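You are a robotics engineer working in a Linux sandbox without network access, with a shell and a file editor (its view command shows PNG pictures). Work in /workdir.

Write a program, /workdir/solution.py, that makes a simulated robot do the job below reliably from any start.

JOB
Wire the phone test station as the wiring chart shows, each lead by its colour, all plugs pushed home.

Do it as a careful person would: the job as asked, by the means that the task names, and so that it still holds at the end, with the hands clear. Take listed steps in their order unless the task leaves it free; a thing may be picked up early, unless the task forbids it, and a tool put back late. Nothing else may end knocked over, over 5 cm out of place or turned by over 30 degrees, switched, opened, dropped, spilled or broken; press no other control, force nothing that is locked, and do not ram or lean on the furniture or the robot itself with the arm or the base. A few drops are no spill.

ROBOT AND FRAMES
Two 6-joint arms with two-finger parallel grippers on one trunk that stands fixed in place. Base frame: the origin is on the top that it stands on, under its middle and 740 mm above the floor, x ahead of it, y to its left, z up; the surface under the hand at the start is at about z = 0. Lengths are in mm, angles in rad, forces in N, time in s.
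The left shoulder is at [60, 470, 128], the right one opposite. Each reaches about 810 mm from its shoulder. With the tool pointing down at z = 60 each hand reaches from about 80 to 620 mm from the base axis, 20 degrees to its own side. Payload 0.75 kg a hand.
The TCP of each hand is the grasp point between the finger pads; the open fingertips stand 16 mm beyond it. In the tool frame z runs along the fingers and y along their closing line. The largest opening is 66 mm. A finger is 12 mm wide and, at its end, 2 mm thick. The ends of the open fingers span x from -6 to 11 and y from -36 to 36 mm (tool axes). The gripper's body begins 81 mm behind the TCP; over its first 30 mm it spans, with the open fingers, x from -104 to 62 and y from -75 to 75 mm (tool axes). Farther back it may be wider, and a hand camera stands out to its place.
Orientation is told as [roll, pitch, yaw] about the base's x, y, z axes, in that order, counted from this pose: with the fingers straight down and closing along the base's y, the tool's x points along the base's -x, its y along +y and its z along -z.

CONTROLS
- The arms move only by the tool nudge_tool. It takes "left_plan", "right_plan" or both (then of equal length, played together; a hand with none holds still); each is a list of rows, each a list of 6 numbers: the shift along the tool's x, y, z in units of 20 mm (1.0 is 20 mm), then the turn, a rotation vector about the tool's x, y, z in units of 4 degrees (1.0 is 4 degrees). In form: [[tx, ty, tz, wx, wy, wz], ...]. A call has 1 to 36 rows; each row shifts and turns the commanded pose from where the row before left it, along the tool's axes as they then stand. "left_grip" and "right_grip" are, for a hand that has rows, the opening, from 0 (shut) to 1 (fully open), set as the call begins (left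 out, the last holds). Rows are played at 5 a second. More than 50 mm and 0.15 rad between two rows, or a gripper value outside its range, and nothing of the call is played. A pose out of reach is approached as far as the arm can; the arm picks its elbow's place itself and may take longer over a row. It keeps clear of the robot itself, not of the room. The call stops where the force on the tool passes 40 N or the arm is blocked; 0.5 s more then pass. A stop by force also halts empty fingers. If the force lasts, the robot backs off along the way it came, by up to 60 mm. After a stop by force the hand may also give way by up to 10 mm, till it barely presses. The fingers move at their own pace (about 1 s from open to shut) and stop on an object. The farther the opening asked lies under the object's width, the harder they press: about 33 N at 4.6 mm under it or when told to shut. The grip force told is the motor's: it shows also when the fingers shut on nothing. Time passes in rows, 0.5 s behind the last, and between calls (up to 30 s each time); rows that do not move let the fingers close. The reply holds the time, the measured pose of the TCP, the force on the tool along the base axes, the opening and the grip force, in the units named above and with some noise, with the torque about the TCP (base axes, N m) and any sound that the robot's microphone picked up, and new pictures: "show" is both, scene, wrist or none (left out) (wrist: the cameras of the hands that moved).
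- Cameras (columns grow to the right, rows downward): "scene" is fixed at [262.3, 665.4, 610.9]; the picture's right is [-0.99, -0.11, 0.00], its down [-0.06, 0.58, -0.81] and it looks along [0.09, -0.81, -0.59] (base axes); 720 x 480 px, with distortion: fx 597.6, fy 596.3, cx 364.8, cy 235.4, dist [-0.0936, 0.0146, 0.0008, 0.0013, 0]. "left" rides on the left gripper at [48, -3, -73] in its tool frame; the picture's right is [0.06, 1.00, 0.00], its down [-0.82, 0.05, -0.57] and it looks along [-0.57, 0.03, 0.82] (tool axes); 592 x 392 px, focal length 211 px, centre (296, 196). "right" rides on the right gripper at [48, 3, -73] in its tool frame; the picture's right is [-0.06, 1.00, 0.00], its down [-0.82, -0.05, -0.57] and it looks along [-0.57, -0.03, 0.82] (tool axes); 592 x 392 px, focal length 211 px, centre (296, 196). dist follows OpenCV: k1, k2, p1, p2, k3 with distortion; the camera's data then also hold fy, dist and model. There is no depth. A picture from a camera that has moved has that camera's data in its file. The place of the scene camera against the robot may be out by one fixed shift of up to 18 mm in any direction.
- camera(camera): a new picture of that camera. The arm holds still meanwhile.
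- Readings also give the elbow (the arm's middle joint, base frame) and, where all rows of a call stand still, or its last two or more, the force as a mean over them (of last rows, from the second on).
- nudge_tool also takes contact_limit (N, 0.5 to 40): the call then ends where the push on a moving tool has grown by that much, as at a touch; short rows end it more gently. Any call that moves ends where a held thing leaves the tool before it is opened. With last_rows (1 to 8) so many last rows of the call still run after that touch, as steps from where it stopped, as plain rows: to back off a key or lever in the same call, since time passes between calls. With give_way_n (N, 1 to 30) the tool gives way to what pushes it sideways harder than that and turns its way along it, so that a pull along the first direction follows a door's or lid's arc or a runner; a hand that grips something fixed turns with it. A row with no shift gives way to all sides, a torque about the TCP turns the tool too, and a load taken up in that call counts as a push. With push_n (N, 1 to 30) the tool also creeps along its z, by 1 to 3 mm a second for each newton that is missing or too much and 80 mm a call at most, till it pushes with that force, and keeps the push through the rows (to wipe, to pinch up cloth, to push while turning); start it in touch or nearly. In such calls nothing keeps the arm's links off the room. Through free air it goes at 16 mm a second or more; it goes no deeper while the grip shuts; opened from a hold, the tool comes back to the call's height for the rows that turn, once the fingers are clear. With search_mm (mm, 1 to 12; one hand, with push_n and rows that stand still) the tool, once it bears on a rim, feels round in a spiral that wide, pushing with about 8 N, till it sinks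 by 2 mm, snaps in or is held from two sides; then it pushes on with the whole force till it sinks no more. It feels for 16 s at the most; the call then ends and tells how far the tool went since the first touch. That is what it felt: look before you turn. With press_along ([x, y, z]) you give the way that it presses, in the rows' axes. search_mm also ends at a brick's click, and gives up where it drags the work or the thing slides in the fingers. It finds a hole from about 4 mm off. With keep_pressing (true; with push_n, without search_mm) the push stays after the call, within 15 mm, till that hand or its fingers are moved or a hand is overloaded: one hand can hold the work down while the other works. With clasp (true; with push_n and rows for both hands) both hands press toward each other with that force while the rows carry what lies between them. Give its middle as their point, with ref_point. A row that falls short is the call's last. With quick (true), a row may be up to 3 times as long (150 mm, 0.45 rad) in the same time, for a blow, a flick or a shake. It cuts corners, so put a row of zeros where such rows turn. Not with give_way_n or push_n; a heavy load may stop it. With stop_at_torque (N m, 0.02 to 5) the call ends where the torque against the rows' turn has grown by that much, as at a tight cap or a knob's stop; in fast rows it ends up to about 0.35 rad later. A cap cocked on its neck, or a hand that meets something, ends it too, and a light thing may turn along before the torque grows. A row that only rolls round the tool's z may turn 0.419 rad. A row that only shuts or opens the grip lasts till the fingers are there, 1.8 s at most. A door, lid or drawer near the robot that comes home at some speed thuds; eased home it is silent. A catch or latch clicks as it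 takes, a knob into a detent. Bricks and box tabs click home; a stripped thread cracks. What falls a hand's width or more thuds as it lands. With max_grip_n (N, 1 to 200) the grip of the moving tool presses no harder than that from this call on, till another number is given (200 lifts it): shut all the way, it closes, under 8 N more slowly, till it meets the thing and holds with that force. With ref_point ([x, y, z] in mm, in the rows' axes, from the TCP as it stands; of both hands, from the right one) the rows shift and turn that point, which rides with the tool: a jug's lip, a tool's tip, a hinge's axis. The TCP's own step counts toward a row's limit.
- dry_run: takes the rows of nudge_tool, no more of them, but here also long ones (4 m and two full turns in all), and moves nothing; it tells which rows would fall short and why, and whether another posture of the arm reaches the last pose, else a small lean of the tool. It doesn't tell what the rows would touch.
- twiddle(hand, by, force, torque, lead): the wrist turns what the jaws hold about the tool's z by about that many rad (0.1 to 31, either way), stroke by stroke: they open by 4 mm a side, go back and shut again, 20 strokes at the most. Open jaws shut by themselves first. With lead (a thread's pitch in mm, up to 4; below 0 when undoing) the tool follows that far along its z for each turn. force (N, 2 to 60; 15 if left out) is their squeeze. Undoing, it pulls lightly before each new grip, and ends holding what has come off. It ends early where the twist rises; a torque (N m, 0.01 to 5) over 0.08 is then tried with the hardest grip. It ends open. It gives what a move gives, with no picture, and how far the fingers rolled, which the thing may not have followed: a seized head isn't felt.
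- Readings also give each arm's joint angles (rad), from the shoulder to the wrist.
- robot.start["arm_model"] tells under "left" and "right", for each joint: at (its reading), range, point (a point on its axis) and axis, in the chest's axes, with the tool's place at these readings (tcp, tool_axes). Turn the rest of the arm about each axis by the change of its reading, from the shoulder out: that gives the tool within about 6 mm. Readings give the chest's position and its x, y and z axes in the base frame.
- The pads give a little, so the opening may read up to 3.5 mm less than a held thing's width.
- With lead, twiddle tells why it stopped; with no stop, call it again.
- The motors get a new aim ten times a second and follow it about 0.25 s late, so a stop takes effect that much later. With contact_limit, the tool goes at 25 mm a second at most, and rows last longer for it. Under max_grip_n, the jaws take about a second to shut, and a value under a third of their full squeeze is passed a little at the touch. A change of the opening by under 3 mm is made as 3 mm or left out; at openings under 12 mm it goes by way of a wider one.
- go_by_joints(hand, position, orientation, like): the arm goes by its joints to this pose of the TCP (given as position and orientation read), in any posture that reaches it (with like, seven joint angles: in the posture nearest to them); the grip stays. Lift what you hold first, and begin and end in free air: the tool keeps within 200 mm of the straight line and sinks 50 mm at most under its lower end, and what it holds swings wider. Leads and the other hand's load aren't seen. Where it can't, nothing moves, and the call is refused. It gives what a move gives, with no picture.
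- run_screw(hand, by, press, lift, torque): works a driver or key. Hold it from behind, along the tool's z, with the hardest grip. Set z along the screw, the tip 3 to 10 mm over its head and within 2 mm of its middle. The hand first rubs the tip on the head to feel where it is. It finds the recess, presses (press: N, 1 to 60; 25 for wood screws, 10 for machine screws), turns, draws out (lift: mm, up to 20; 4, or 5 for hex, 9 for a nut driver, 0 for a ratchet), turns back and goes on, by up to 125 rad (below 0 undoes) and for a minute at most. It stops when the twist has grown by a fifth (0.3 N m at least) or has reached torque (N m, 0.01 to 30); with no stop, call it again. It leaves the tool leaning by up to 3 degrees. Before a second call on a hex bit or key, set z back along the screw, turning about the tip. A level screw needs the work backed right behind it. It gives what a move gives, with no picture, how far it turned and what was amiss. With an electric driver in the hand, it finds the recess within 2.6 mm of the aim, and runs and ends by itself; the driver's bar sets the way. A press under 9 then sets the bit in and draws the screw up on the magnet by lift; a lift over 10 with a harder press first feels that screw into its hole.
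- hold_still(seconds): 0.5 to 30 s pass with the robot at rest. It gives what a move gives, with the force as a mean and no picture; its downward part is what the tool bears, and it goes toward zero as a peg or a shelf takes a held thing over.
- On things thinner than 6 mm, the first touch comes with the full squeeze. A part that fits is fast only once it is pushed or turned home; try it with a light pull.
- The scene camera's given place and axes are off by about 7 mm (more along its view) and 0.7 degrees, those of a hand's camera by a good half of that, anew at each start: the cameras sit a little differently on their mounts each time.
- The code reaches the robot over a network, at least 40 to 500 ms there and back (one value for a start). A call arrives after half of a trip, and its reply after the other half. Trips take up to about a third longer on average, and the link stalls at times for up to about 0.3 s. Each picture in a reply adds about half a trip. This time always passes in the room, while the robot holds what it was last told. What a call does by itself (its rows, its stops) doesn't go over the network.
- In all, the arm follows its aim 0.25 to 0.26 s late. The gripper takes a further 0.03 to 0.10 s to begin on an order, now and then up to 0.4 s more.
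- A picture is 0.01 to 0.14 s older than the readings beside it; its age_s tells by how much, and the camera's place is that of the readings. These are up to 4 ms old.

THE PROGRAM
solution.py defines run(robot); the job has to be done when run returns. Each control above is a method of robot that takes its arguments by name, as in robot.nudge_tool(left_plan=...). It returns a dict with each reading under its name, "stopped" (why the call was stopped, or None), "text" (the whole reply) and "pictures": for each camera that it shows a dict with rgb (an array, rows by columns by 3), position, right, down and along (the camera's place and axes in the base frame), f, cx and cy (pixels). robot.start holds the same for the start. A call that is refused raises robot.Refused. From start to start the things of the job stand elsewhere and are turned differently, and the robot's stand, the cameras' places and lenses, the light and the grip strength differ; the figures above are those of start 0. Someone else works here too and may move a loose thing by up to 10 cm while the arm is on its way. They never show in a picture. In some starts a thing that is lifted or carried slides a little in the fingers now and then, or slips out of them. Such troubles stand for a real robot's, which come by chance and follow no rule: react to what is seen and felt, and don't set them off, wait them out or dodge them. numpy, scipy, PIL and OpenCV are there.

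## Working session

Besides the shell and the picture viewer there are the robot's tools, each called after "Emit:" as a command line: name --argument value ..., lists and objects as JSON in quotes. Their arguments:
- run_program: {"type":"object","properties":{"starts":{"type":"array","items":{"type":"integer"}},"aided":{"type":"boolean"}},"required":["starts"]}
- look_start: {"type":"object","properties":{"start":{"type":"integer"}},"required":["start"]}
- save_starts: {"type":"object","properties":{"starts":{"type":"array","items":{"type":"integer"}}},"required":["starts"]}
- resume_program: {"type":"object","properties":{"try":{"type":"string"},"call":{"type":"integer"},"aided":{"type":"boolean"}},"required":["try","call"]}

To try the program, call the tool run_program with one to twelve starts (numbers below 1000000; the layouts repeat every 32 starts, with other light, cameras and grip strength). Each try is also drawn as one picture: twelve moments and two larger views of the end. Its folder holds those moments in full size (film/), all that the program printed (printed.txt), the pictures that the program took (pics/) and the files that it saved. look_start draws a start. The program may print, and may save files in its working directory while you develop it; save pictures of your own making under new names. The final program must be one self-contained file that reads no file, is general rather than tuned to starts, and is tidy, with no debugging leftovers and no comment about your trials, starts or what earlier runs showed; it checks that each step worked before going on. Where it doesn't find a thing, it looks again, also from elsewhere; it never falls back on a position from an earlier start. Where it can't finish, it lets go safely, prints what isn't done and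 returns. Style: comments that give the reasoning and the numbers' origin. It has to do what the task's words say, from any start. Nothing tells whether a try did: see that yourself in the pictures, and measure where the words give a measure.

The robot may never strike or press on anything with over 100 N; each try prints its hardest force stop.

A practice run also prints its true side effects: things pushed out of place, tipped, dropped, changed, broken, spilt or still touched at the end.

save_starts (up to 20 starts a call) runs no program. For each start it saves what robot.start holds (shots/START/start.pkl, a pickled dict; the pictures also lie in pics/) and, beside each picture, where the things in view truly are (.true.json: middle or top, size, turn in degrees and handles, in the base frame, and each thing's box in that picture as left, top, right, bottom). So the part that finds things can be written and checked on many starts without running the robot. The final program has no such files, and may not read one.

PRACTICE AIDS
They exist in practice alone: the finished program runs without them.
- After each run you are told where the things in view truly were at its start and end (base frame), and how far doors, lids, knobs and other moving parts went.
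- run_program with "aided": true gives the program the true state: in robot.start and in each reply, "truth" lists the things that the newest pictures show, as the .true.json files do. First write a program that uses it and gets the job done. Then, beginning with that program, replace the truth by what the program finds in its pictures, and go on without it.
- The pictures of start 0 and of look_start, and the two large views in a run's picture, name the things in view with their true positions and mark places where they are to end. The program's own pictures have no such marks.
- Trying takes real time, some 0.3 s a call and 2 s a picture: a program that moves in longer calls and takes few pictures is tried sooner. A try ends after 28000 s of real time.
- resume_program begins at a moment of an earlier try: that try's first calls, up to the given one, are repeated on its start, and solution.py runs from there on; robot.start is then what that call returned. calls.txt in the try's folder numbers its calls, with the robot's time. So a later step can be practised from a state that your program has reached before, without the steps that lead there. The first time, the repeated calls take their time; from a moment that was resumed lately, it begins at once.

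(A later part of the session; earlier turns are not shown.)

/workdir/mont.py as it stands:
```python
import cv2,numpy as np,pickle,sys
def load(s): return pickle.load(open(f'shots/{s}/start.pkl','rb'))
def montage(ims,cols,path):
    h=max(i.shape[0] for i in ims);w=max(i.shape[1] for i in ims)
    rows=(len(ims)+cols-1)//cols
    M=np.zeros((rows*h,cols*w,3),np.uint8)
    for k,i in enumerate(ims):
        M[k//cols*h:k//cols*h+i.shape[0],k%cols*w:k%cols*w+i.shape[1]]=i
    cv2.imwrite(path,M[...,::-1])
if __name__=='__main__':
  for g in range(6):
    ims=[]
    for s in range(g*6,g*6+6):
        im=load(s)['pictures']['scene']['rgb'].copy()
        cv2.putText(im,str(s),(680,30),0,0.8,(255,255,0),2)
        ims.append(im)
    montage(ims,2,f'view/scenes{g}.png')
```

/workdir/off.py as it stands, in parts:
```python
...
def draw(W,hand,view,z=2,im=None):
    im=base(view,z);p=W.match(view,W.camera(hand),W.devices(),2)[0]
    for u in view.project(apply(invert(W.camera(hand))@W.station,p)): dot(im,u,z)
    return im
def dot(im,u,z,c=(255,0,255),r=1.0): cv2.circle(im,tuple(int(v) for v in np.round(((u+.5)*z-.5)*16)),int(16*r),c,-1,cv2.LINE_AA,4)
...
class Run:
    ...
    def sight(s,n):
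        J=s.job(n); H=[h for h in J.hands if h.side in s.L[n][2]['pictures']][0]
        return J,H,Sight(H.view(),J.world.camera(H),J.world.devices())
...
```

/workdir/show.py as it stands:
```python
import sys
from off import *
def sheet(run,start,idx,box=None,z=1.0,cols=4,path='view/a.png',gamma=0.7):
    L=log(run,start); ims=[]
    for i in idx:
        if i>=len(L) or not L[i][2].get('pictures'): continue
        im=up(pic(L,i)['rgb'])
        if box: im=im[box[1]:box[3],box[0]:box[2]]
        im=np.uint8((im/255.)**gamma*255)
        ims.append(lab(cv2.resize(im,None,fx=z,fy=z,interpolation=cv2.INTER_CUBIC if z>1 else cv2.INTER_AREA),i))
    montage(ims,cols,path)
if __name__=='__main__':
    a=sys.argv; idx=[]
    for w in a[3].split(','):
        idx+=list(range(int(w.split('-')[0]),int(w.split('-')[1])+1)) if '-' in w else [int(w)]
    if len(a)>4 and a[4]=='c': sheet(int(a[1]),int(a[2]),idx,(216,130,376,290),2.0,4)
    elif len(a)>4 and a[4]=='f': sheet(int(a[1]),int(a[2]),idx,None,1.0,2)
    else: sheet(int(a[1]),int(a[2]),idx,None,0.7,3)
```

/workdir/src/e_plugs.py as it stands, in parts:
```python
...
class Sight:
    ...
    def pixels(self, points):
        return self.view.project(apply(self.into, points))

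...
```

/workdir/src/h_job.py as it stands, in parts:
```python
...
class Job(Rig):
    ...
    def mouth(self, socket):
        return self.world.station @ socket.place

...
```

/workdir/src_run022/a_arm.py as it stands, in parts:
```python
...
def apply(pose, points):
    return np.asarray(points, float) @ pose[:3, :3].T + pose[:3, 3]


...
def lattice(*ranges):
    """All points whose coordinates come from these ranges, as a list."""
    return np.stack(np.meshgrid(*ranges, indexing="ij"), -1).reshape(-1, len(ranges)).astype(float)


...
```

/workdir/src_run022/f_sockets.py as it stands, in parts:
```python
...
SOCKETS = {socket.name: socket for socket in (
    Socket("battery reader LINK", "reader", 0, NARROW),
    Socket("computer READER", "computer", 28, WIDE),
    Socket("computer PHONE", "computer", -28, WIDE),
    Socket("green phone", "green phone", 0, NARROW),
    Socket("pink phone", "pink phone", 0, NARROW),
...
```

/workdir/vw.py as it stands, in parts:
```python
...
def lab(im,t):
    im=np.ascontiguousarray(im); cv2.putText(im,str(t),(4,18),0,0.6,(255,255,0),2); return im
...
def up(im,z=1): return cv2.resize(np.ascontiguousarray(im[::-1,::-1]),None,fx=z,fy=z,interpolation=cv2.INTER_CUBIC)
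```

```bash
cd /workdir && cat > dv.py <<'E'
import sys
from off import *
# dv.py RUN START n..: devices' model edges over pictures
R=Run(int(sys.argv[1]),int(sys.argv[2])); ims=[]
for n in map(int,sys.argv[3:]):
    J,H,S=R.sight(n); im=draw(J.world,H,S.view,2)
    for so in SOCKETS.values():
        for u in S.pixels(apply(J.mouth(so),lattice([0],(-5,5),(-2,2)))): dot(im,u,2,(0,255,255))
    ims.append(lab(up(im),n))
montage([cv2.resize(i,None,fx=.7,fy=.7,interpolation=cv2.INTER_AREA) for i in ims],2,'view/a.png')
E
python3 dv.py 22 13 204 205 206 213
```

```text
(no output)
```

View /workdir/view/a.png

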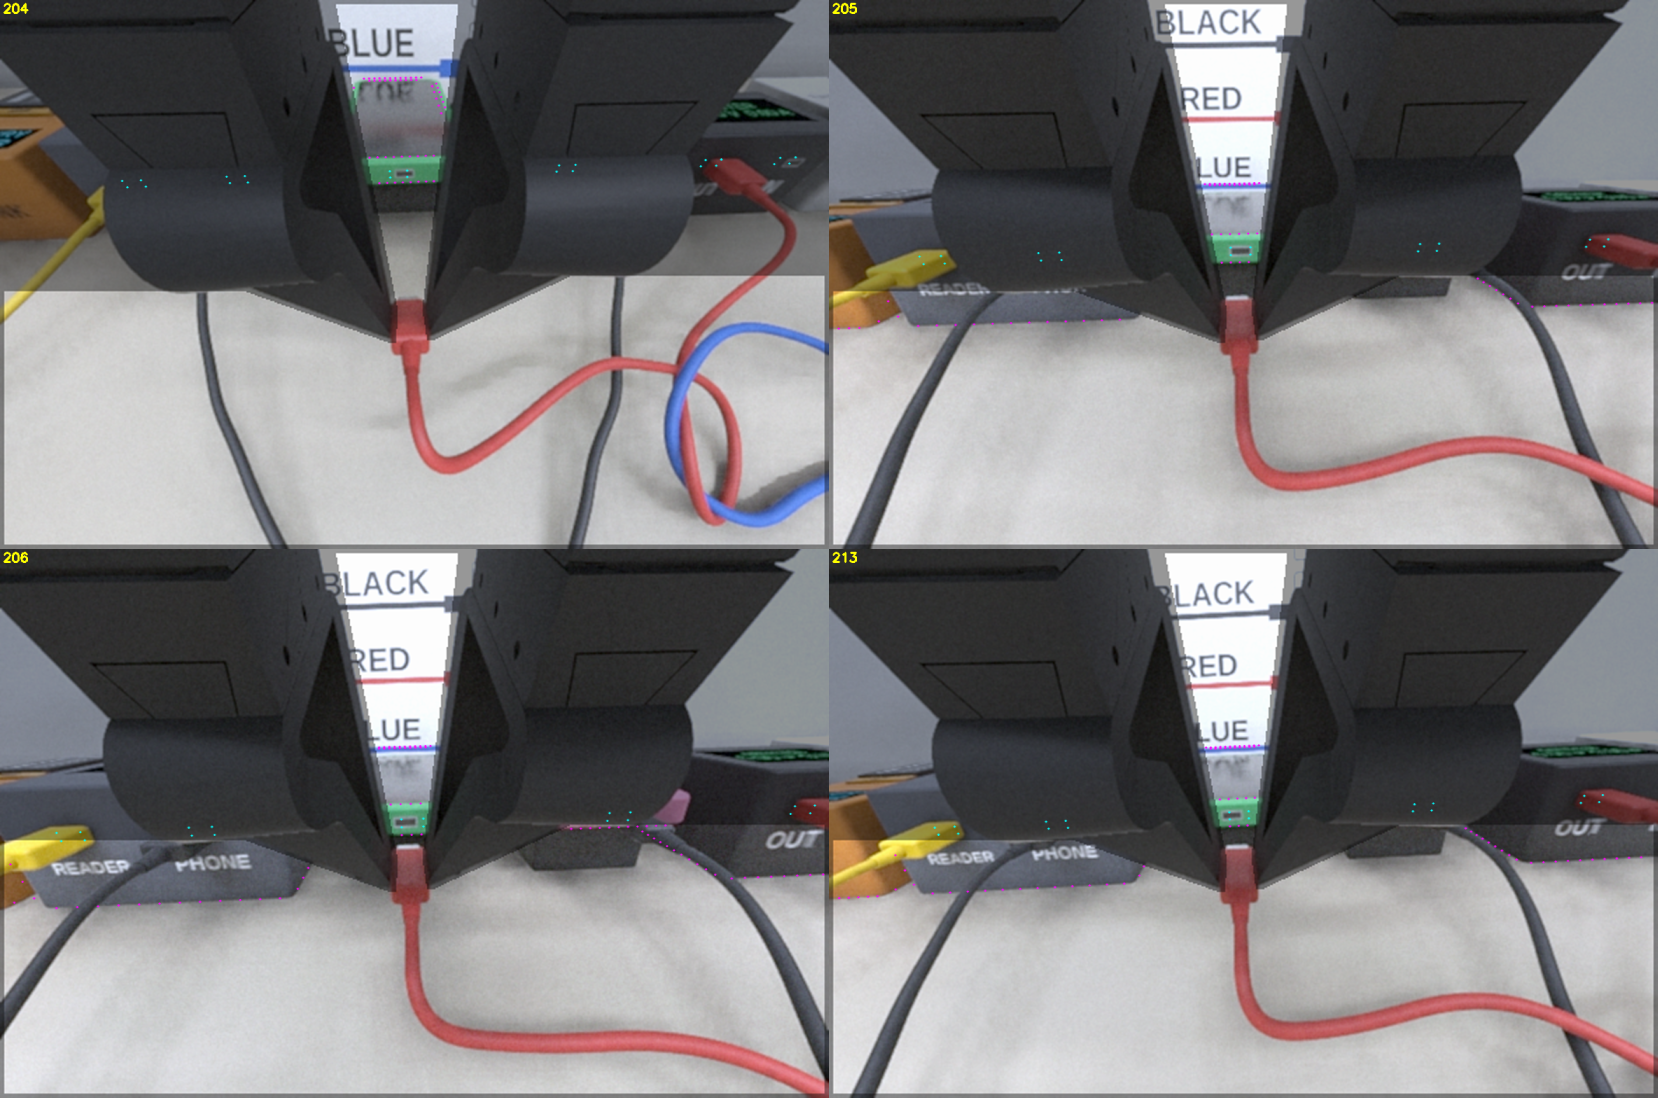

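```bash
cd /workdir && cat lg.py | head -30; awk '/^357 red/{p=1} /^399 red/{p=0} p' runs/022_start13/notes.txt | grep -v "nose\|push" | cut -c1-130;  python3 lg.py 22 13 360 385 | cut -c1-200; python3 show.py 22 13 256,261,265,269,361,365,370,374,378,384,388,392
```

```text
import sys
from off import *
# lg.py RUN START a b : calls a..b with true tool pose
run,start,a,b=map(int,sys.argv[1:5]); R=Run(run,start)
np.set_printoptions(suppress=True,precision=1,linewidth=220)
for n in range(a,b+1):
    name,k,o=R.L[n]
    if n not in R.S: break
    J=R.job(n); side=[s for s in('left','right') if s+'_plan' in k]
    H=[h for h in J.hands if h.side==(side[0] if side else k.get('camera',J.busy.side))][0]; T=J.world.tool(H)
    tip=apply(T,TIP_NEAR*[1,0,1])
    print(n,H.side[0],len(k.get(H.side+'_plan',[])),'g',k.get(H.side+'_grip') and round(66*k[H.side+'_grip']),'tip',tip,'hd',round(np.degrees(heading_of(T))),'lean',round(float(np.arccos(-T[2,2])),2),'F',o[H.side+'_contact_force'],'w',o[H.side+'_gripper_width'],o[H.side+'_grip_force'],'P' if o.get('pictures') else '',o.get('heard',''),(o['stopped'] or '')[:110])
357 red green phone [245. -14.] 15 merit 0.74 crossed 0 ('left', 0.5) 
   pull 6
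   hover 358 0.67 [ 3.9  1.9 -0.1  0.7 -0.1 -0.4] (161, 191)
   close 361 0.54 [ 4.1  1.5 -0.6  2.2 -0.   1.2]
   down [ 1.5 -1.2  0.8] [-0.6  1.7  4.1]
   shut 364 6.8 [1.1 0.7 0.6] [-1.6  3.8  6.2]
   free 365 80 0.0
   look 370 left [213.  30.] (97, 113)
      saw red narrow [200.  20.] 37 0.88
370 red green phone [200.  20.] 37 merit 0.88 crossed 0 ('left', 0.5) 
   pull 6
   hover 371 0.49 [ 3.3  2.3 -0.  -0.5  0.5  1.4] (153, 187)
   close 374 0.44 [ 0.8  1.4 -0.3 -0.2 -0.8  1.4]
   down [ 0.2 -1.2  0.2] [ 0.4 -1.2  0.5]
   down [ 0.  -1.  -0.8] [-1.  -0.1  4.5]
   shut 378 6.8 [-0.4 -0.2 -0.8] [-1.4  1.5  5.3]
   free 379 80 0.0
   look 384 left [213.  60.] (89, 99)
      saw red narrow [210. -96.] 50 0.31
      saw red narrow [204.  47.] 40 0.76
384 red green phone [204.  47.] 40 merit 0.76 crossed 0 ('left', 0.5) 
   pull 6
   hover 385 0.45 [ 2.5  2.2 -0.1  2.3  2.3  1.6] (141, 173)
   close 388 0.35 [ 1.   2.4 -0.3  0.6  0.1  2.2]
   down [ 0.1 -1.2 -0.2] [-0.4 -0.2  0.4]
   down [ 0.1 -1.  -0.5] [ 0.1 -0.   0.7]
   down [ 0.2 -1.  -0.6] [-1.1 -0.1  4. ]
   shut 393 6.8 [-0.8 -0.5 -0.5] [-0.8 -0.1  6.3]
   free 394 80 0.0
   look 399 left [258.  45.] (105, 116)
      saw red narrow [247.  40.] 16 0.62
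360 l 4 g None tip [248.1 -13.1  18.3] hd 14 lean 0.51 F [-0.7, -0.7, 1.2] w 3.1 0.0   
361 l 3 g 24 tip [247.9 -12.2  15.5] hd 14 lean 0.51 F [-0.4, -0.9, 1.3] w 24.1 0.0 P  
362 l 2 g None tip [251.1 -11.6  10.6] hd 16 lean 0.5 F [-0.6, 3.4, 0.5] w 23.8 0.2   
363 l 4 g None tip [252.1 -12.7  -0.1] hd 16 lean 0.5 F [-0.6, 1.7, 4.1] w 24.1 0.7   
364 l 5 g 0.0 tip [251.8 -10.7  -0.3] hd 16 lean 0.51 F [-1.5, 4.5, 6.1] w 6.8 29.7   
365 l 6 g None tip [243.5 -12.3  50.1] hd 16 lean 0.51 F [0.0, 0.3, -1.6] w 6.8 29.9 P  
366 l 7 g None tip [214.9  28.6  19.5] hd 0 lean 0.51 F [-0.6, -0.2, 0.6] w 6.8 29.6   
367 l 4 g None tip [212.7  30.1   2.5] hd 0 lean 0.5 F [0.1, -0.1, 1.0] w 6.8 29.9   
368 l 3 g 19 tip [212.5  30.2   1.8] hd 0 lean 0.5 F [0.5, 0.6, 0.3] w 19.0 0.1   
369 l 5 g None tip [207.2  31.9  52.7] hd 1 lean 0.49 F [1.0, 0.7, -1.9] w 19.0 0.0   
370 l 11 g 66 tip [214.1  28.2  84.9] hd 0 lean 0.3 F [-0.2, 0.1, 0.6] w 66.0 0.2 P  
371 l 13 g 66 tip [194.5  19.2  55.5] hd 37 lean 0.5 F [0.8, -0.3, 0.8] w 66.0 0.2 P  
372 l 5 g 2 tip [204.2  22.3  51.1] hd 39 lean 0.5 F [-0.6, 3.3, 0.3] w 1.0 0.1   
373 l 4 g None tip [201.7  20.6  15.9] hd 39 lean 0.5 F [0.1, -0.3, 1.0] w 1.0 0.0   
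374 l 3 g 24 tip [200.9  20.3  14.3] hd 39 lean 0.5 F [0.4, -1.0, 1.3] w 24.1 0.0 P  
375 l 2 g None tip [202.3  22.5  10.5] hd 40 lean 0.5 F [-0.3, 3.3, -0.1] w 24.1 0.1   
376 l 3 g None tip [203.3  20.8  -0.2] hd 40 lean 0.5 F [0.4, -1.2, 0.5] w 24.1 0.1   
377 l 3 g None tip [203.1  21.   -1.1] hd 40 lean 0.5 F [-0.4, -0.1, 4.4] w 24.1 0.2   
378 l 5 g 0.0 tip [202.7  21.9  -1.2] hd 40 lean 0.5 F [-1.0, 1.7, 5.8] w 6.8 30.0   
379 l 6 g None tip [196.8  18.8  49.6] hd 41 lean 0.51 F [-0.4, 0.1, -2.1] w 6.8 29.9 P  
380 l 12 g None tip [212.   56.7  19.1] hd 0 lean 0.51 F [0.2, -0.4, 1.2] w 6.8 30.3   
381 l 4 g None tip [210.6  61.2   1. ] hd 0 lean 0.5 F [-0.5, 0.5, 0.4] w 6.8 30.1   
382 l 3 g 19 tip [210.6  61.4   0.8] hd 0 lean 0.5 F [-0.3, -0.3, 0.5] w 19.0 0.1   
383 l 5 g None tip [206.   63.5  52.6] hd 1 lean 0.5 F [-0.2, 0.4, -1.8] w 19.0 0.0   
384 l 11 g 66 tip [213.4  57.6  83.4] hd -1 lean 0.31 F [0.3, -0.1, 1.6] w 66.0 0.0 P  
385 l 14 g 66 tip [200.1  44.5  55.6] hd 40 lean 0.5 F [0.2, -0.3, 1.1] w 66.0 0.0 P  
```

View /workdir/view/a.png

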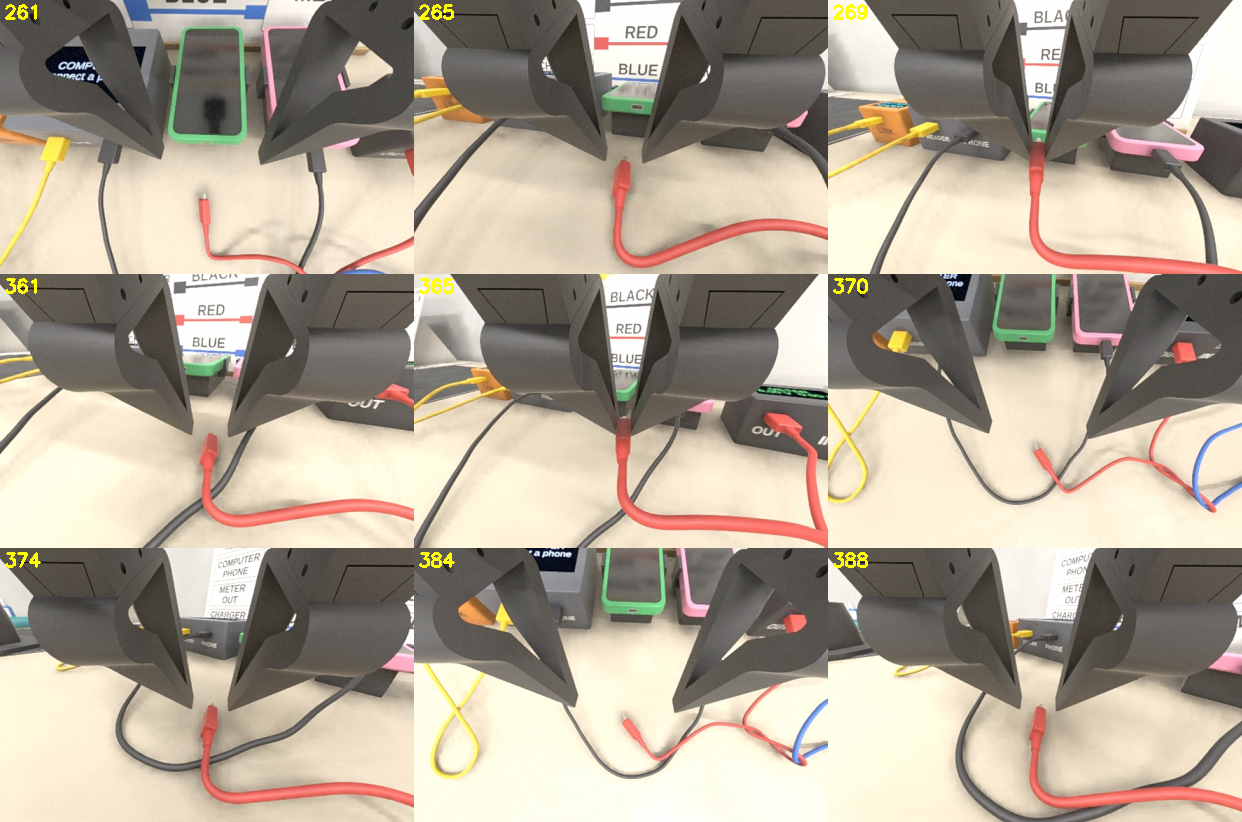

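```bash
cd /workdir && awk '/^pass black/{p=1} /^308 red/{p=0} p' runs/022_start10/notes.txt | grep -v "nose\|push\|down\|peck\|load\|wiggle\|socket\|free\|pull" | cut -c1-130 | head -110; python3 show.py 22 10 81,98,122,139,215,250,258,270,278,284,285,286
```

```text
pass black yellow -391
   look 81 left [294. 120.] (62, 89)
      saw black narrow [309. 330.] -2 0.31
      saw black narrow [293. 120.] -29 0.87
81 black pink phone [293. 120.] -29 merit 0.87 crossed 0 None PARK -390
   shift grip left 0.3 [-10.   0.] 1.0 24
   spot [285.  30.] 0
   hover 83 0.89 [ 0.5 -0.8  0.1  0.8 -0.   0.2] (167, 194)
   close 86 0.74 [-0.1 -0.   0.1  0.2  0.7 -0.1]
   shut 91 11.4 [-1.2 -2.  -0.9] [ 0.4 -0.8  3.4]
   look 98 right [285.  30.] (173, 185)
      saw black narrow [325. 174.] 3 0.37
      saw black narrow [289.  31.] -15 0.92
98 black pink phone [289.  31.] -15 merit 0.92 crossed 0 None PARK -390
   shift grip right 0.3 [-10.   0.] 1.0 19
   spot [ 274. -443.] 46
   hover 100 0.95 [ 0.1 -0.2 -0.1 -1.   0.4 -0.1] (162, 213)
   close 103 0.78 [ 0.6 -0.4 -0.5  0.2  0.2  0.5]
   shut 108 11.4 [ 1.  -0.4  0.9] [-1.2 -0.6  8. ]
   look 114 right [ 274. -443.] (5, 8)
      saw black narrow [ 278. -433.] 1 0.96
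   look 116 left [284.  96.] (63, 78)
   look 117 left [326. 159.] (97, 125)
      saw black wide [349. 333.] 4 0.31
   look 118 left [326.   9.] (162, 170)
   look 119 left [206. 159.] (55, 67)
   look 120 left [206.   9.] (69, 72)
      saw black wide [ 217. -162.] 71 0.69
   look 122 right [ 217. -162.] (74, 87)
      saw black wide [ 217. -156.] 70 0.89
122 black computer PHONE [ 217. -156.] 70 merit 0.89 crossed 49 None PARK -390
   shift grip right 0.3 [-10.   0.] 3.4 41
   spot [ 316. -444.] 46
   hover 124 0.89 [ 0.2 -0.9 -0.1 -0.2 -1.3 -0.2] (126, 154)
   close 127 0.79 [-0.5  0.2 -1.   0.1 -0.3 -0.1]
   shut 132 16.0 [ 4.7 -1.5 -0.5] [ 1.7 -1.4  5.4]
   look 138 right [ 316. -444.] (0, 0)
      saw black narrow [ 283. -438.] 16 0.64
      saw black wide [ 313. -441.] -21 0.74
   look 139 right [300. -61.] (103, 118)
      saw yellow wide [300. -62.] 69 0.87
139 yellow computer READER [300. -62.] 69 merit 0.87 crossed 0 None 
   shift grip left -0.1 [-10.   0.] 1.0 41
   spot [282.  60.] 0
   hover 142 0.87 [-0.7  0.3  0.   0.  -0.4 -0.1] (98, 103)
   close 145 0.93 [ 0.1  0.2 -0.3  0.4  0.6  0.1]
   shut 149 16.0 [ 0.3 -0.1  1.1] [-1.8  3.  -0.1]
   look 155 left [282.  60.] (82, 105)
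      saw yellow wide [282.  58.] 44 0.88
155 yellow computer READER [282.  58.] 44 merit 0.88 crossed 0 ('left', 0.5) 
   hover 156 0.91 [-0.1 -0.8 -0.1 -0.9  0.2  0.1] (130, 154)
   close 159 0.97 [ 0.4  0.6 -1.2 -1.4  1.2  0. ]
   shut 164 16.0 [ 0.9 -0.4 -0.3] [ 0.2 -1.3  4.6]
   held 166 1.0 [ 0.   0.1 -0.2 -0.   3.6 -0.1]
   press 176 snap [ 7.9 -0.2 -0.4] [-1.1 -0.8  0.2]
   look 180 right [ 380. -356.] (49, 51)
   look 182 left [282. 239.] (102, 109)
   look 183 left [294. 313.] (51, 53)
   look 184 left [294. 163.] (79, 100)
   look 185 left [174. 313.] (31, 31)
   look 186 left [174. 163.] (40, 48)
   look 187 left [294.  13.] (103, 108)
      saw yellow narrow [ 255. -188.] 95 0.41
   look 188 left [174.  13.] (41, 41)
   look 190 right [ 294. -137.] (117, 123)
      saw yellow narrow [ 256. -184.] -82 0.88
   look 191 right [ 256. -184.] (90, 98)
      saw yellow narrow [ 256. -184.] -83 0.74
191 yellow battery reader LINK [ 256. -184.] -83 merit 0.74 crossed 0 ('left', 0.6) 
   hover 193 0.9 [ 0.4  0.5 -0.  -0.1  0.8 -0.2] (18, 20)
   close 196 0.97 [ 0.1 -0.3 -0.3  0.2 -1.1  0.6]
   shut 199 11.4 [-0.6 -0.4 -0.6] [0.3 0.6 3.4]
   held 201 1.0 [ 0.5  0.  -0.3  0.   6.9 -0. ]
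   press 211 snap [ 5.2  0.2 -0.5] [-1.2  0.1  0.2]
   look 215 right [ 283. -438.] (10, 12)
      saw black narrow [ 283. -439.] 15 0.55
      saw black wide [ 315. -441.] -22 0.7
215 black pink phone [ 283. -439.] 15 merit 0.55 crossed 49 ('right', 0.25) 
   hover 216 0.54 [-0.5 -0.1  0.  -0.2  0.1  0.1] (40, 42)
   close 219 0.44 [-4.7 -1.3 -0.  -0.3 -0.4 -0.4]
   shut 223 11.4 [0.9 2.  2.1] [-2.   1.9  7.7]
   held 225 1.0 [ 5.3 -0.1  0.8 -0.   4.7  0.2]
   press 231  [-0.7  0.8 -0.1] [-0.2 -1.4 -1.6]
   held 233 1.0 [-0.  -0.   0.1 -0.  -1.5 -0. ]
   press 246 snap [ 6.3 -0.2 -0.1] [-0.4 -1.1 -1.9]
   look 249 right [ 315. -441.] (4, 6)
      saw black wide [ 278. -380.] -91 0.7
   look 250 right [ 278. -380.] (25, 28)
      saw black wide [ 279. -381.] -93 0.52
250 black computer PHONE [ 279. -381.] -93 merit 0.52 crossed 71 None 
   shift grip right 0.3 [-10.   0.] 84.9 41
   spot [268. -75.] 0
   hover 252 0.67 [ 2.1  1.8 -0.   0.5 -3.1  2.4] (0, 2)
   close 255 0.6 [ 0.  -1.3 -0.5  0.9 -1.  -0.1]
   shut 259 16.0 [1.2 1.1 4.6] [-0.1 -0.1  4.5]
   look 266 left [268. -75.] (195, 200)
   look 268 right [ 279. -381.] (23, 25)
   look 269 right [ 322. -310.] (81, 92)
      saw black wide [ 340. -130.] -29 0.64
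   look 270 right [ 340. -130.] (112, 127)
      saw black wide [398. -87.] 4 0.3
      saw black wide [ 342. -132.] -32 0.89
270 black computer PHONE [ 342. -132.] -32 merit 0.89 crossed 0 None 
   shift grip right -0.1 [-10.   0.] 1.0 31
   spot [283.  30.] 0
   hover 272 0.91 [-0.  -0.2  0.  -0.3 -0.3 -0.2] (152, 155)
   close 275 0.77 [ 0.  -0.3 -0.4 -0.1  0.2 -0. ]
   shut 279 16.0 [1.  0.1 1.6] [-0.3 -0.6  4.2]
   look 286 left [283.  30.] (88, 96)
   look 288 right [ 342. -132.] (119, 133)
```

View /workdir/view/a.png

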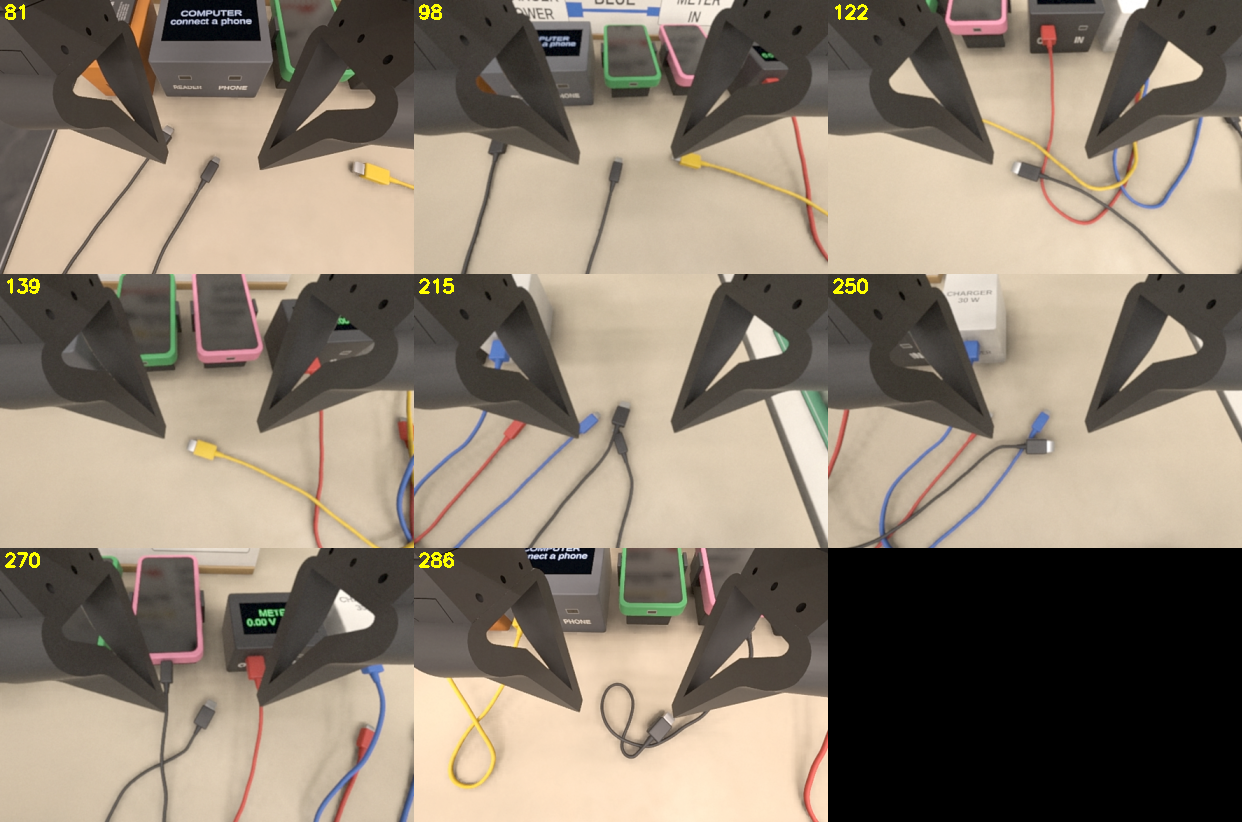

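```bash
cd /workdir && awk '{print} /^pass black/{exit}' runs/022_start10/notes.txt | grep -v "nose\|push\|down\|peck\|load\|wiggle\|socket\|free\|pull" | cut -c1-130 | head -70; ls runs/022_start10 runs/022_start10/film; cat lay2.txt | head -40
```

```text
   look 7 right [ 293. -232.] (121, 134)
      saw yellow narrow [320. -26.] 6 0.88
      saw black narrow [265. -30.] -172 0.33
      saw red wide [ 309. -190.] -29 0.89
      saw red narrow [ 274. -252.] -30 0.9
      saw blue narrow [250. -86.] -7 0.8
pass blue red -287
   look 8 right [250. -86.] (93, 96)
      saw blue wide [260. -17.] -7 0.75
      saw blue narrow [252. -87.] -7 0.76
8 blue meter IN [252. -87.] -7 merit 0.76 crossed 0 None PARK -286
   shift grip right 0.3 [-10.   0.] 1.0 21
   spot [ 273. -360.] 0
   hover 10 0.9 [ 0.1 -0.1 -0.1  0.5  0.2 -0.2] (159, 198)
   close 13 0.94 [ 0.2 -0.3 -0.1  0.5  0.   0.2]
   shut 16 11.4 [0.3 0.8 0.6] [-0.7  0.8  5.2]
   look 22 right [ 273. -360.] (33, 34)
      saw blue narrow [ 269. -360.] -39 0.76
   look 23 right [260. -17.] (94, 103)
      saw black narrow [294. 120.] -28 0.84
      saw blue wide [238. -38.] 56 0.73
23 blue charger POWER [238. -38.] 56 merit 0.73 crossed 0 ('right', 0.5) 
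   hover 24 0.85 [ 0.4 -1.1 -0.1  0.2  0.1  0.3] (105, 129)
   close 27 0.94 [-0.4  0.1 -1.  -0.6 -0.1  0.1]
   shut 30 16.0 [ 3.1 -1.9 -0.6] [ 0.6 -1.8  5.5]
   held 32 1.0 [-0.  -0.2 -0.3 -0.   4.2  0.4]
   press 43 snap [ 8.1 -0.2 -0.1] [ 2.7  1.  -1.4]
   look 46 right [ 309. -190.] (118, 131)
      saw red wide [ 339. -211.] -19 0.86
46 red meter OUT [ 339. -211.] -19 merit 0.86 crossed 0 ('right', 0.5) 
   hover 47 0.94 [-0.1  0.2 -0.1  0.4  1.8 -0.5] (123, 131)
   close 50 0.97 [ 0.   0.1 -0.4  1.1  1.1 -0.2]
   shut 53 16.0 [0.5 1.2 0.4] [-0.5  0.4  4.3]
   held 55 1.0 [-0.2 -0.1 -0.3 -0.1  3.5 -0.1]
   press 67 snap [ 8.2  0.4 -0.1] [ 0.4 -0.2 -1.1]
   look 71 left [320. -26.] (163, 175)
      saw yellow wide [300. -60.] 70 0.94
   look 73 right [287. -97.] (106, 111)
      saw yellow wide [300. -59.] 71 0.79
   look 74 right [ 330. -169.] (118, 134)
      saw yellow wide [299. -60.] 71 0.83
   look 75 right [330. -19.] (130, 154)
      saw yellow wide [299. -62.] 71 0.84
   look 76 right [ 210. -169.] (49, 58)
   look 77 right [210. -19.] (70, 72)
      saw yellow wide [300. -61.] 71 0.88
   look 78 right [ 330. -319.] (70, 75)
      saw yellow narrow [ 380. -356.] -38 0.67
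   look 79 right [ 380. -356.] (49, 52)
      saw yellow narrow [ 380. -356.] -38 0.77
pass black yellow -391
runs/022_start10:
calls.txt
film
film.png
log.pk
notes.txt
pics
printed.txt
solution.py
states.pk

runs/022_start10/film:
00_0s.png
01_36s.png
02_74s.png
03_127s.png
04_182s.png
05_256s.png
06_355s.png
07_497s.png
08_655s.png
09_811s.png
10_949s.png
11_1078s.png
0 440 0
1 340 50
2 340 50
3 340 50
4 340 0
5 440 0
6 390 100
7 340 0
8 390 100
9 340 100
10 390 0
11 340 100
12 440 -50
13 340 0
14 340 0
15 340 50
16 340 0
17 440 0
18 440 0
19 390 50
20 440 0
21 440 50
22 340 50
23 340 0
24 440 50
25 340 0
26 390 0
27 340 50
28 390 0
29 340 0
30 390 -50
31 390 50
```

```bash
cd /workdir && cat > fm.py <<'E'
import sys,glob,cv2
from vw import montage,lab
import numpy as np
# fm.py RUN START [idx..]: film frames
d=glob.glob(f'runs/{int(sys.argv[1]):03d}_start{sys.argv[2]}')[0]; fs=sorted(glob.glob(d+'/film/*.png'))
idx=[int(i) for i in sys.argv[3:]] or range(len(fs))
ims=[lab(cv2.imread(fs[i])[...,::-1].copy(),fs[i].split('/')[-1][:-4]) for i in idx]
k=1 if len(ims)<=4 else .62
montage([cv2.resize(i,None,fx=k,fy=k,interpolation=cv2.INTER_AREA) for i in ims],2 if len(ims)<=4 else 3,'view/a.png')
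E
python3 fm.py 22 10 0 1 2 3; cp view/a.png view/b.png; python3 show.py 22 10 7,8,10,13,17,22,23,24,31,32,46,71,78,79
```

```text
(no output)
```

View /workdir/view/a.png

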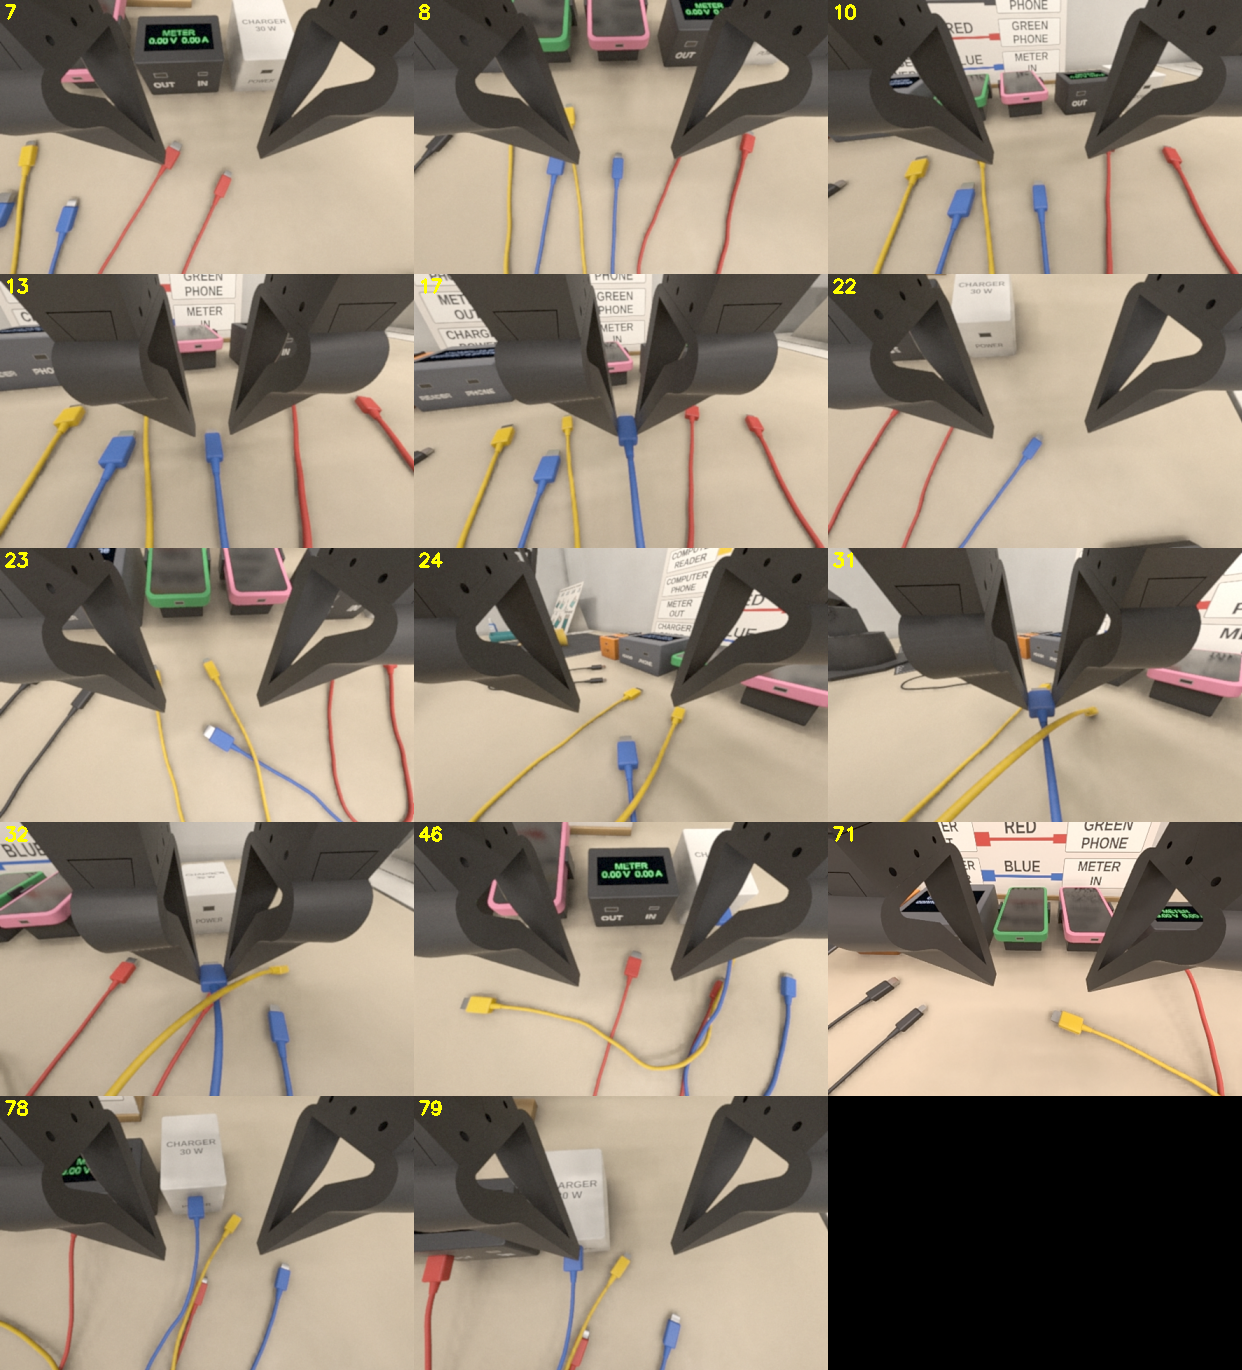

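```bash
cd /workdir && cat lay2.py; python3 lay2.py | cut -c1-220; ls shots | wc -l; ls shots/10 shots/10/pics
```

```text
import json,pickle,numpy as np,cv2
out=[]
for s in range(32):
    st=pickle.load(open(f'shots/{s}/start.pkl','rb')); p=st['pictures']['scene']
    import glob
    T={}
    for f in glob.glob(f'shots/{s}/pics/*.true.json'):
        d=json.load(open(f)); d=d if isinstance(d,list) else d.get('things',d)
        for t in d: T[t['name']]=t
    rgb=p['rgb'].astype(float); m=(rgb[...,0]>rgb[...,1]*1.35)&(rgb[...,1]>rgb[...,2]*1.5)&(rgb[...,0]>60)
    m=cv2.morphologyEx(np.uint8(m),cv2.MORPH_OPEN,np.ones((7,7))); m[:150]=0
    v,u=np.nonzero(m); d=np.array(p['along'])+(np.median(u)-p['cx'])/p['f']*np.array(p['right'])+(np.median(v)-p['cy'])/p['f']*np.array(p['down'])
    q=np.array(p['position'])+d*(35-p['position'][2])/d[2]
    cx=T['wiring chart']['centre'][0]; face=340 if cx<583 else 390 if cx<635 else 440
    g=50*round((q[1]-250)/50)
    r={k[0].upper().replace('B','K' if k=='black' else 'B')+e[0]:T[f'{e} {k} plug']['centre'] for k in('black','yellow','blue','red') for e in('wide','narrow') if f'{e} {k} plug' in T}
    print(s,face,g,int(q[1]),' '.join(f'{k}({face-v[0]:.0f},{v[1]-g:.0f})' for k,v in r.items()))
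0 440 0 250 Kw(49,204) Kn(41,134) Yw(102,67) Yn(113,-2) Bw(65,-82) Bn(32,-144) Rw(180,-106) Rn(179,-176)
1 340 50 290 Kw(70,249) Kn(93,183) Yw(99,79) Yn(104,10) Bw(72,-125) Bn(39,-188) Rw(115,-228) Rn(91,-294)
2 340 50 300 Kw(52,249) Kn(63,180) Yw(38,112) Yn(52,43) Bw(43,-19) Bn(37,-89) Rw(137,-242) Rn(97,-300)
3 340 50 278 Kw(61,285) Kn(71,215) Yw(138,111) Yn(123,42) Bw(69,-102) Bn(79,-171) Rw(124,-231) Rn(114,-300)
4 340 0 251 Kw(53,316) Kn(50,246) Yw(74,124) Yn(82,55) Bw(141,82) Bn(163,14) Rw(55,-171) Rn(58,-241)
5 440 0 231 Kw(71,292) Kn(39,230) Yw(117,136) Yn(135,67) Bw(149,3) Bn(170,-64) Rw(168,-118) Rn(169,-188)
6 390 100 350 Kw(110,194) Kn(129,127) Yw(96,84) Yn(122,19) Bw(14,-76) Bn(35,-143) Rw(70,-211) Rn(85,-279)
7 340 0 259 Kw(57,299) Kn(78,232) Yw(42,135) Yn(78,76) Bw(59,-39) Bn(60,-109) Rw(203,-135) Rn(175,-200)
8 390 100 335 Kw(58,183) Kn(89,121) Yw(72,39) Yn(54,-29) Bw(133,-91) Bn(95,-150) Rw(182,-178) Rn(201,-251)
9 340 100 345 Kw(77,206) Kn(85,137) Yw(93,78) Yn(124,16) Bw(37,-2) Bn(47,-71) Rw(41,-175) Rn(44,-244)
10 390 0 244 Kw(63,179) Kn(98,119) Yw(81,38) Yn(74,-32) Bw(133,-19) Bn(144,-89) Rw(86,-193) Rn(124,-253)
11 340 100 349 Kw(86,195) Kn(93,125) Yw(43,25) Yn(82,-33) Bw(116,-119) Bn(92,-184) Rw(104,-267) Rn(111,-329)
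12 440 -50 182 Kw(72,255) Kn(42,192) Yw(55,56) Yn(98,0) Bw(105,-53) Bn(140,-114) Rw(159,-181) Rn(200,-239)
13 340 0 244 Kw(95,271) Kn(77,203) Yw(104,86) Yn(74,23) Bw(32,-65) Bn(47,-128) Rw(39,-187) Rn(84,-238)
14 340 0 249 Kw(101,284) Kn(157,231) Yw(90,145) Yn(122,85) Bw(25,-28) Bn(62,-87) Rw(132,-127) Rn(112,-194)
15 340 50 277 Kw(105,275) Kn(84,209) Yw(148,57) Yn(172,-9) Bw(137,-85) Bn(108,-150) Rw(209,-168) Rn(226,-240)
16 340 0 269 Kw(106,255) Kn(110,185) Yw(99,117) Yn(91,48) Bw(135,-6) Bn(99,-66) Rw(71,-178) Rn(50,-245)
17 440 0 259 Kw(72,218) Kn(89,159) Yw(104,96) Yn(111,44) Bw(116,-43) Bn(82,-105) Rw(148,-93) Rn(161,-161)
18 440 0 225 Kw(67,237) Kn(87,170) Yw(25,92) Yn(58,30) Bw(163,101) Bn(158,28) Rw(118,-127) Rn(121,-197)
19 390 50 281 Kw(79,254) Kn(97,186) Yw(91,71) Yn(125,10) Bw(134,-36) Bn(163,-100) Rw(144,-165) Rn(160,-233)
20 440 0 274 Kw(98,248) Kn(141,192) Yw(97,103) Yn(148,29) Bw(172,72) Bn(167,1) Rw(127,-108) Rn(137,-177)
21 440 50 311 Kw(66,187) Kn(107,131) Yw(44,80) Yn(65,13) Bw(145,40) Bn(152,-30) Rw(158,-100) Rn(129,-163)
22 340 50 299 Kw(151,278) Kn(114,219) Yw(97,128) Yn(79,61) Bw(232,79) Bn(254,12) Rw(147,-182) Rn(151,-252)
23 340 0 230 Kw(111,202) Kn(127,134) Yw(156,77) Yn(192,16) Bw(62,10) Bn(84,-57) Rw(176,-177) Rn(141,-237)
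24 440 50 278 Kw(80,219) Kn(123,164) Yw(110,80) Yn(72,21) Bw(77,-56) Bn(43,-117) Rw(154,-193) Rn(119,-254)
25 340 0 273 Kw(85,250) Kn(51,189) Yw(109,87) Yn(77,25) Bw(72,-74) Bn(51,-141) Rw(162,-100) Rn(183,-167)
26 390 0 246 Kw(55,225) Kn(92,165) Yw(57,58) Yn(16,1) Bw(95,-62) Bn(119,-128) Rw(63,-202) Rn(68,-272)
27 340 50 311 Kw(75,175) Kn(76,105) Yw(98,47) Yn(86,-22) Bw(125,-88) Bn(87,-147) Rw(118,-258) Rn(101,-308)
28 390 0 270 Kw(80,228) Kn(103,162) Yw(76,58) Yn(68,-11) Bw(178,-21) Bn(162,-89) Rw(128,-185) Rn(92,-246)
29 340 0 256 Kw(104,224) Kn(88,156) Yw(105,114) Yn(108,44) Bw(84,-15) Bn(78,-85) Rw(139,-60) Rn(121,-128)
30 390 -50 209 Kw(86,291) Kn(122,231) Yw(85,160) Yn(106,93) Bw(102,26) Bn(79,-40) Rw(158,-44) Rn(139,-111)
31 390 50 281 Kw(103,145) Kn(99,75) Yw(96,17) Yn(109,-52) Bw(120,-96) Bn(90,-159) Rw(187,-149) Rn(188,-219)
40
shots/10:
pics
start.pkl

shots/10/pics:
000_left.json
000_left.png
000_left.true.json
000_right.json
000_right.png
000_right.true.json
000_scene.json
000_scene.png
000_scene.true.json
```

```bash
cd /workdir && cat > ov.py <<'E'
import pickle,sys,cv2,numpy as np
from vw import montage,lab
ims=[]
for s in map(int,sys.argv[1:]):
    st=pickle.load(open(f'shots/{s}/start.pkl','rb'))
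    for cam in ('left','right'):
        im=st['pictures'][cam]['rgb']; 
        ims.append(lab(np.ascontiguousarray(np.uint8((im[::-1,::-1]/255.)**.8*255)[180:392,60:532]),f'{s}{cam[0]}'))
montage(ims,4,'view/a.png')
E
python3 ov.py 0 4 10 17 18 20 21 22 25 29 30 31
```

```text
(no output)
```

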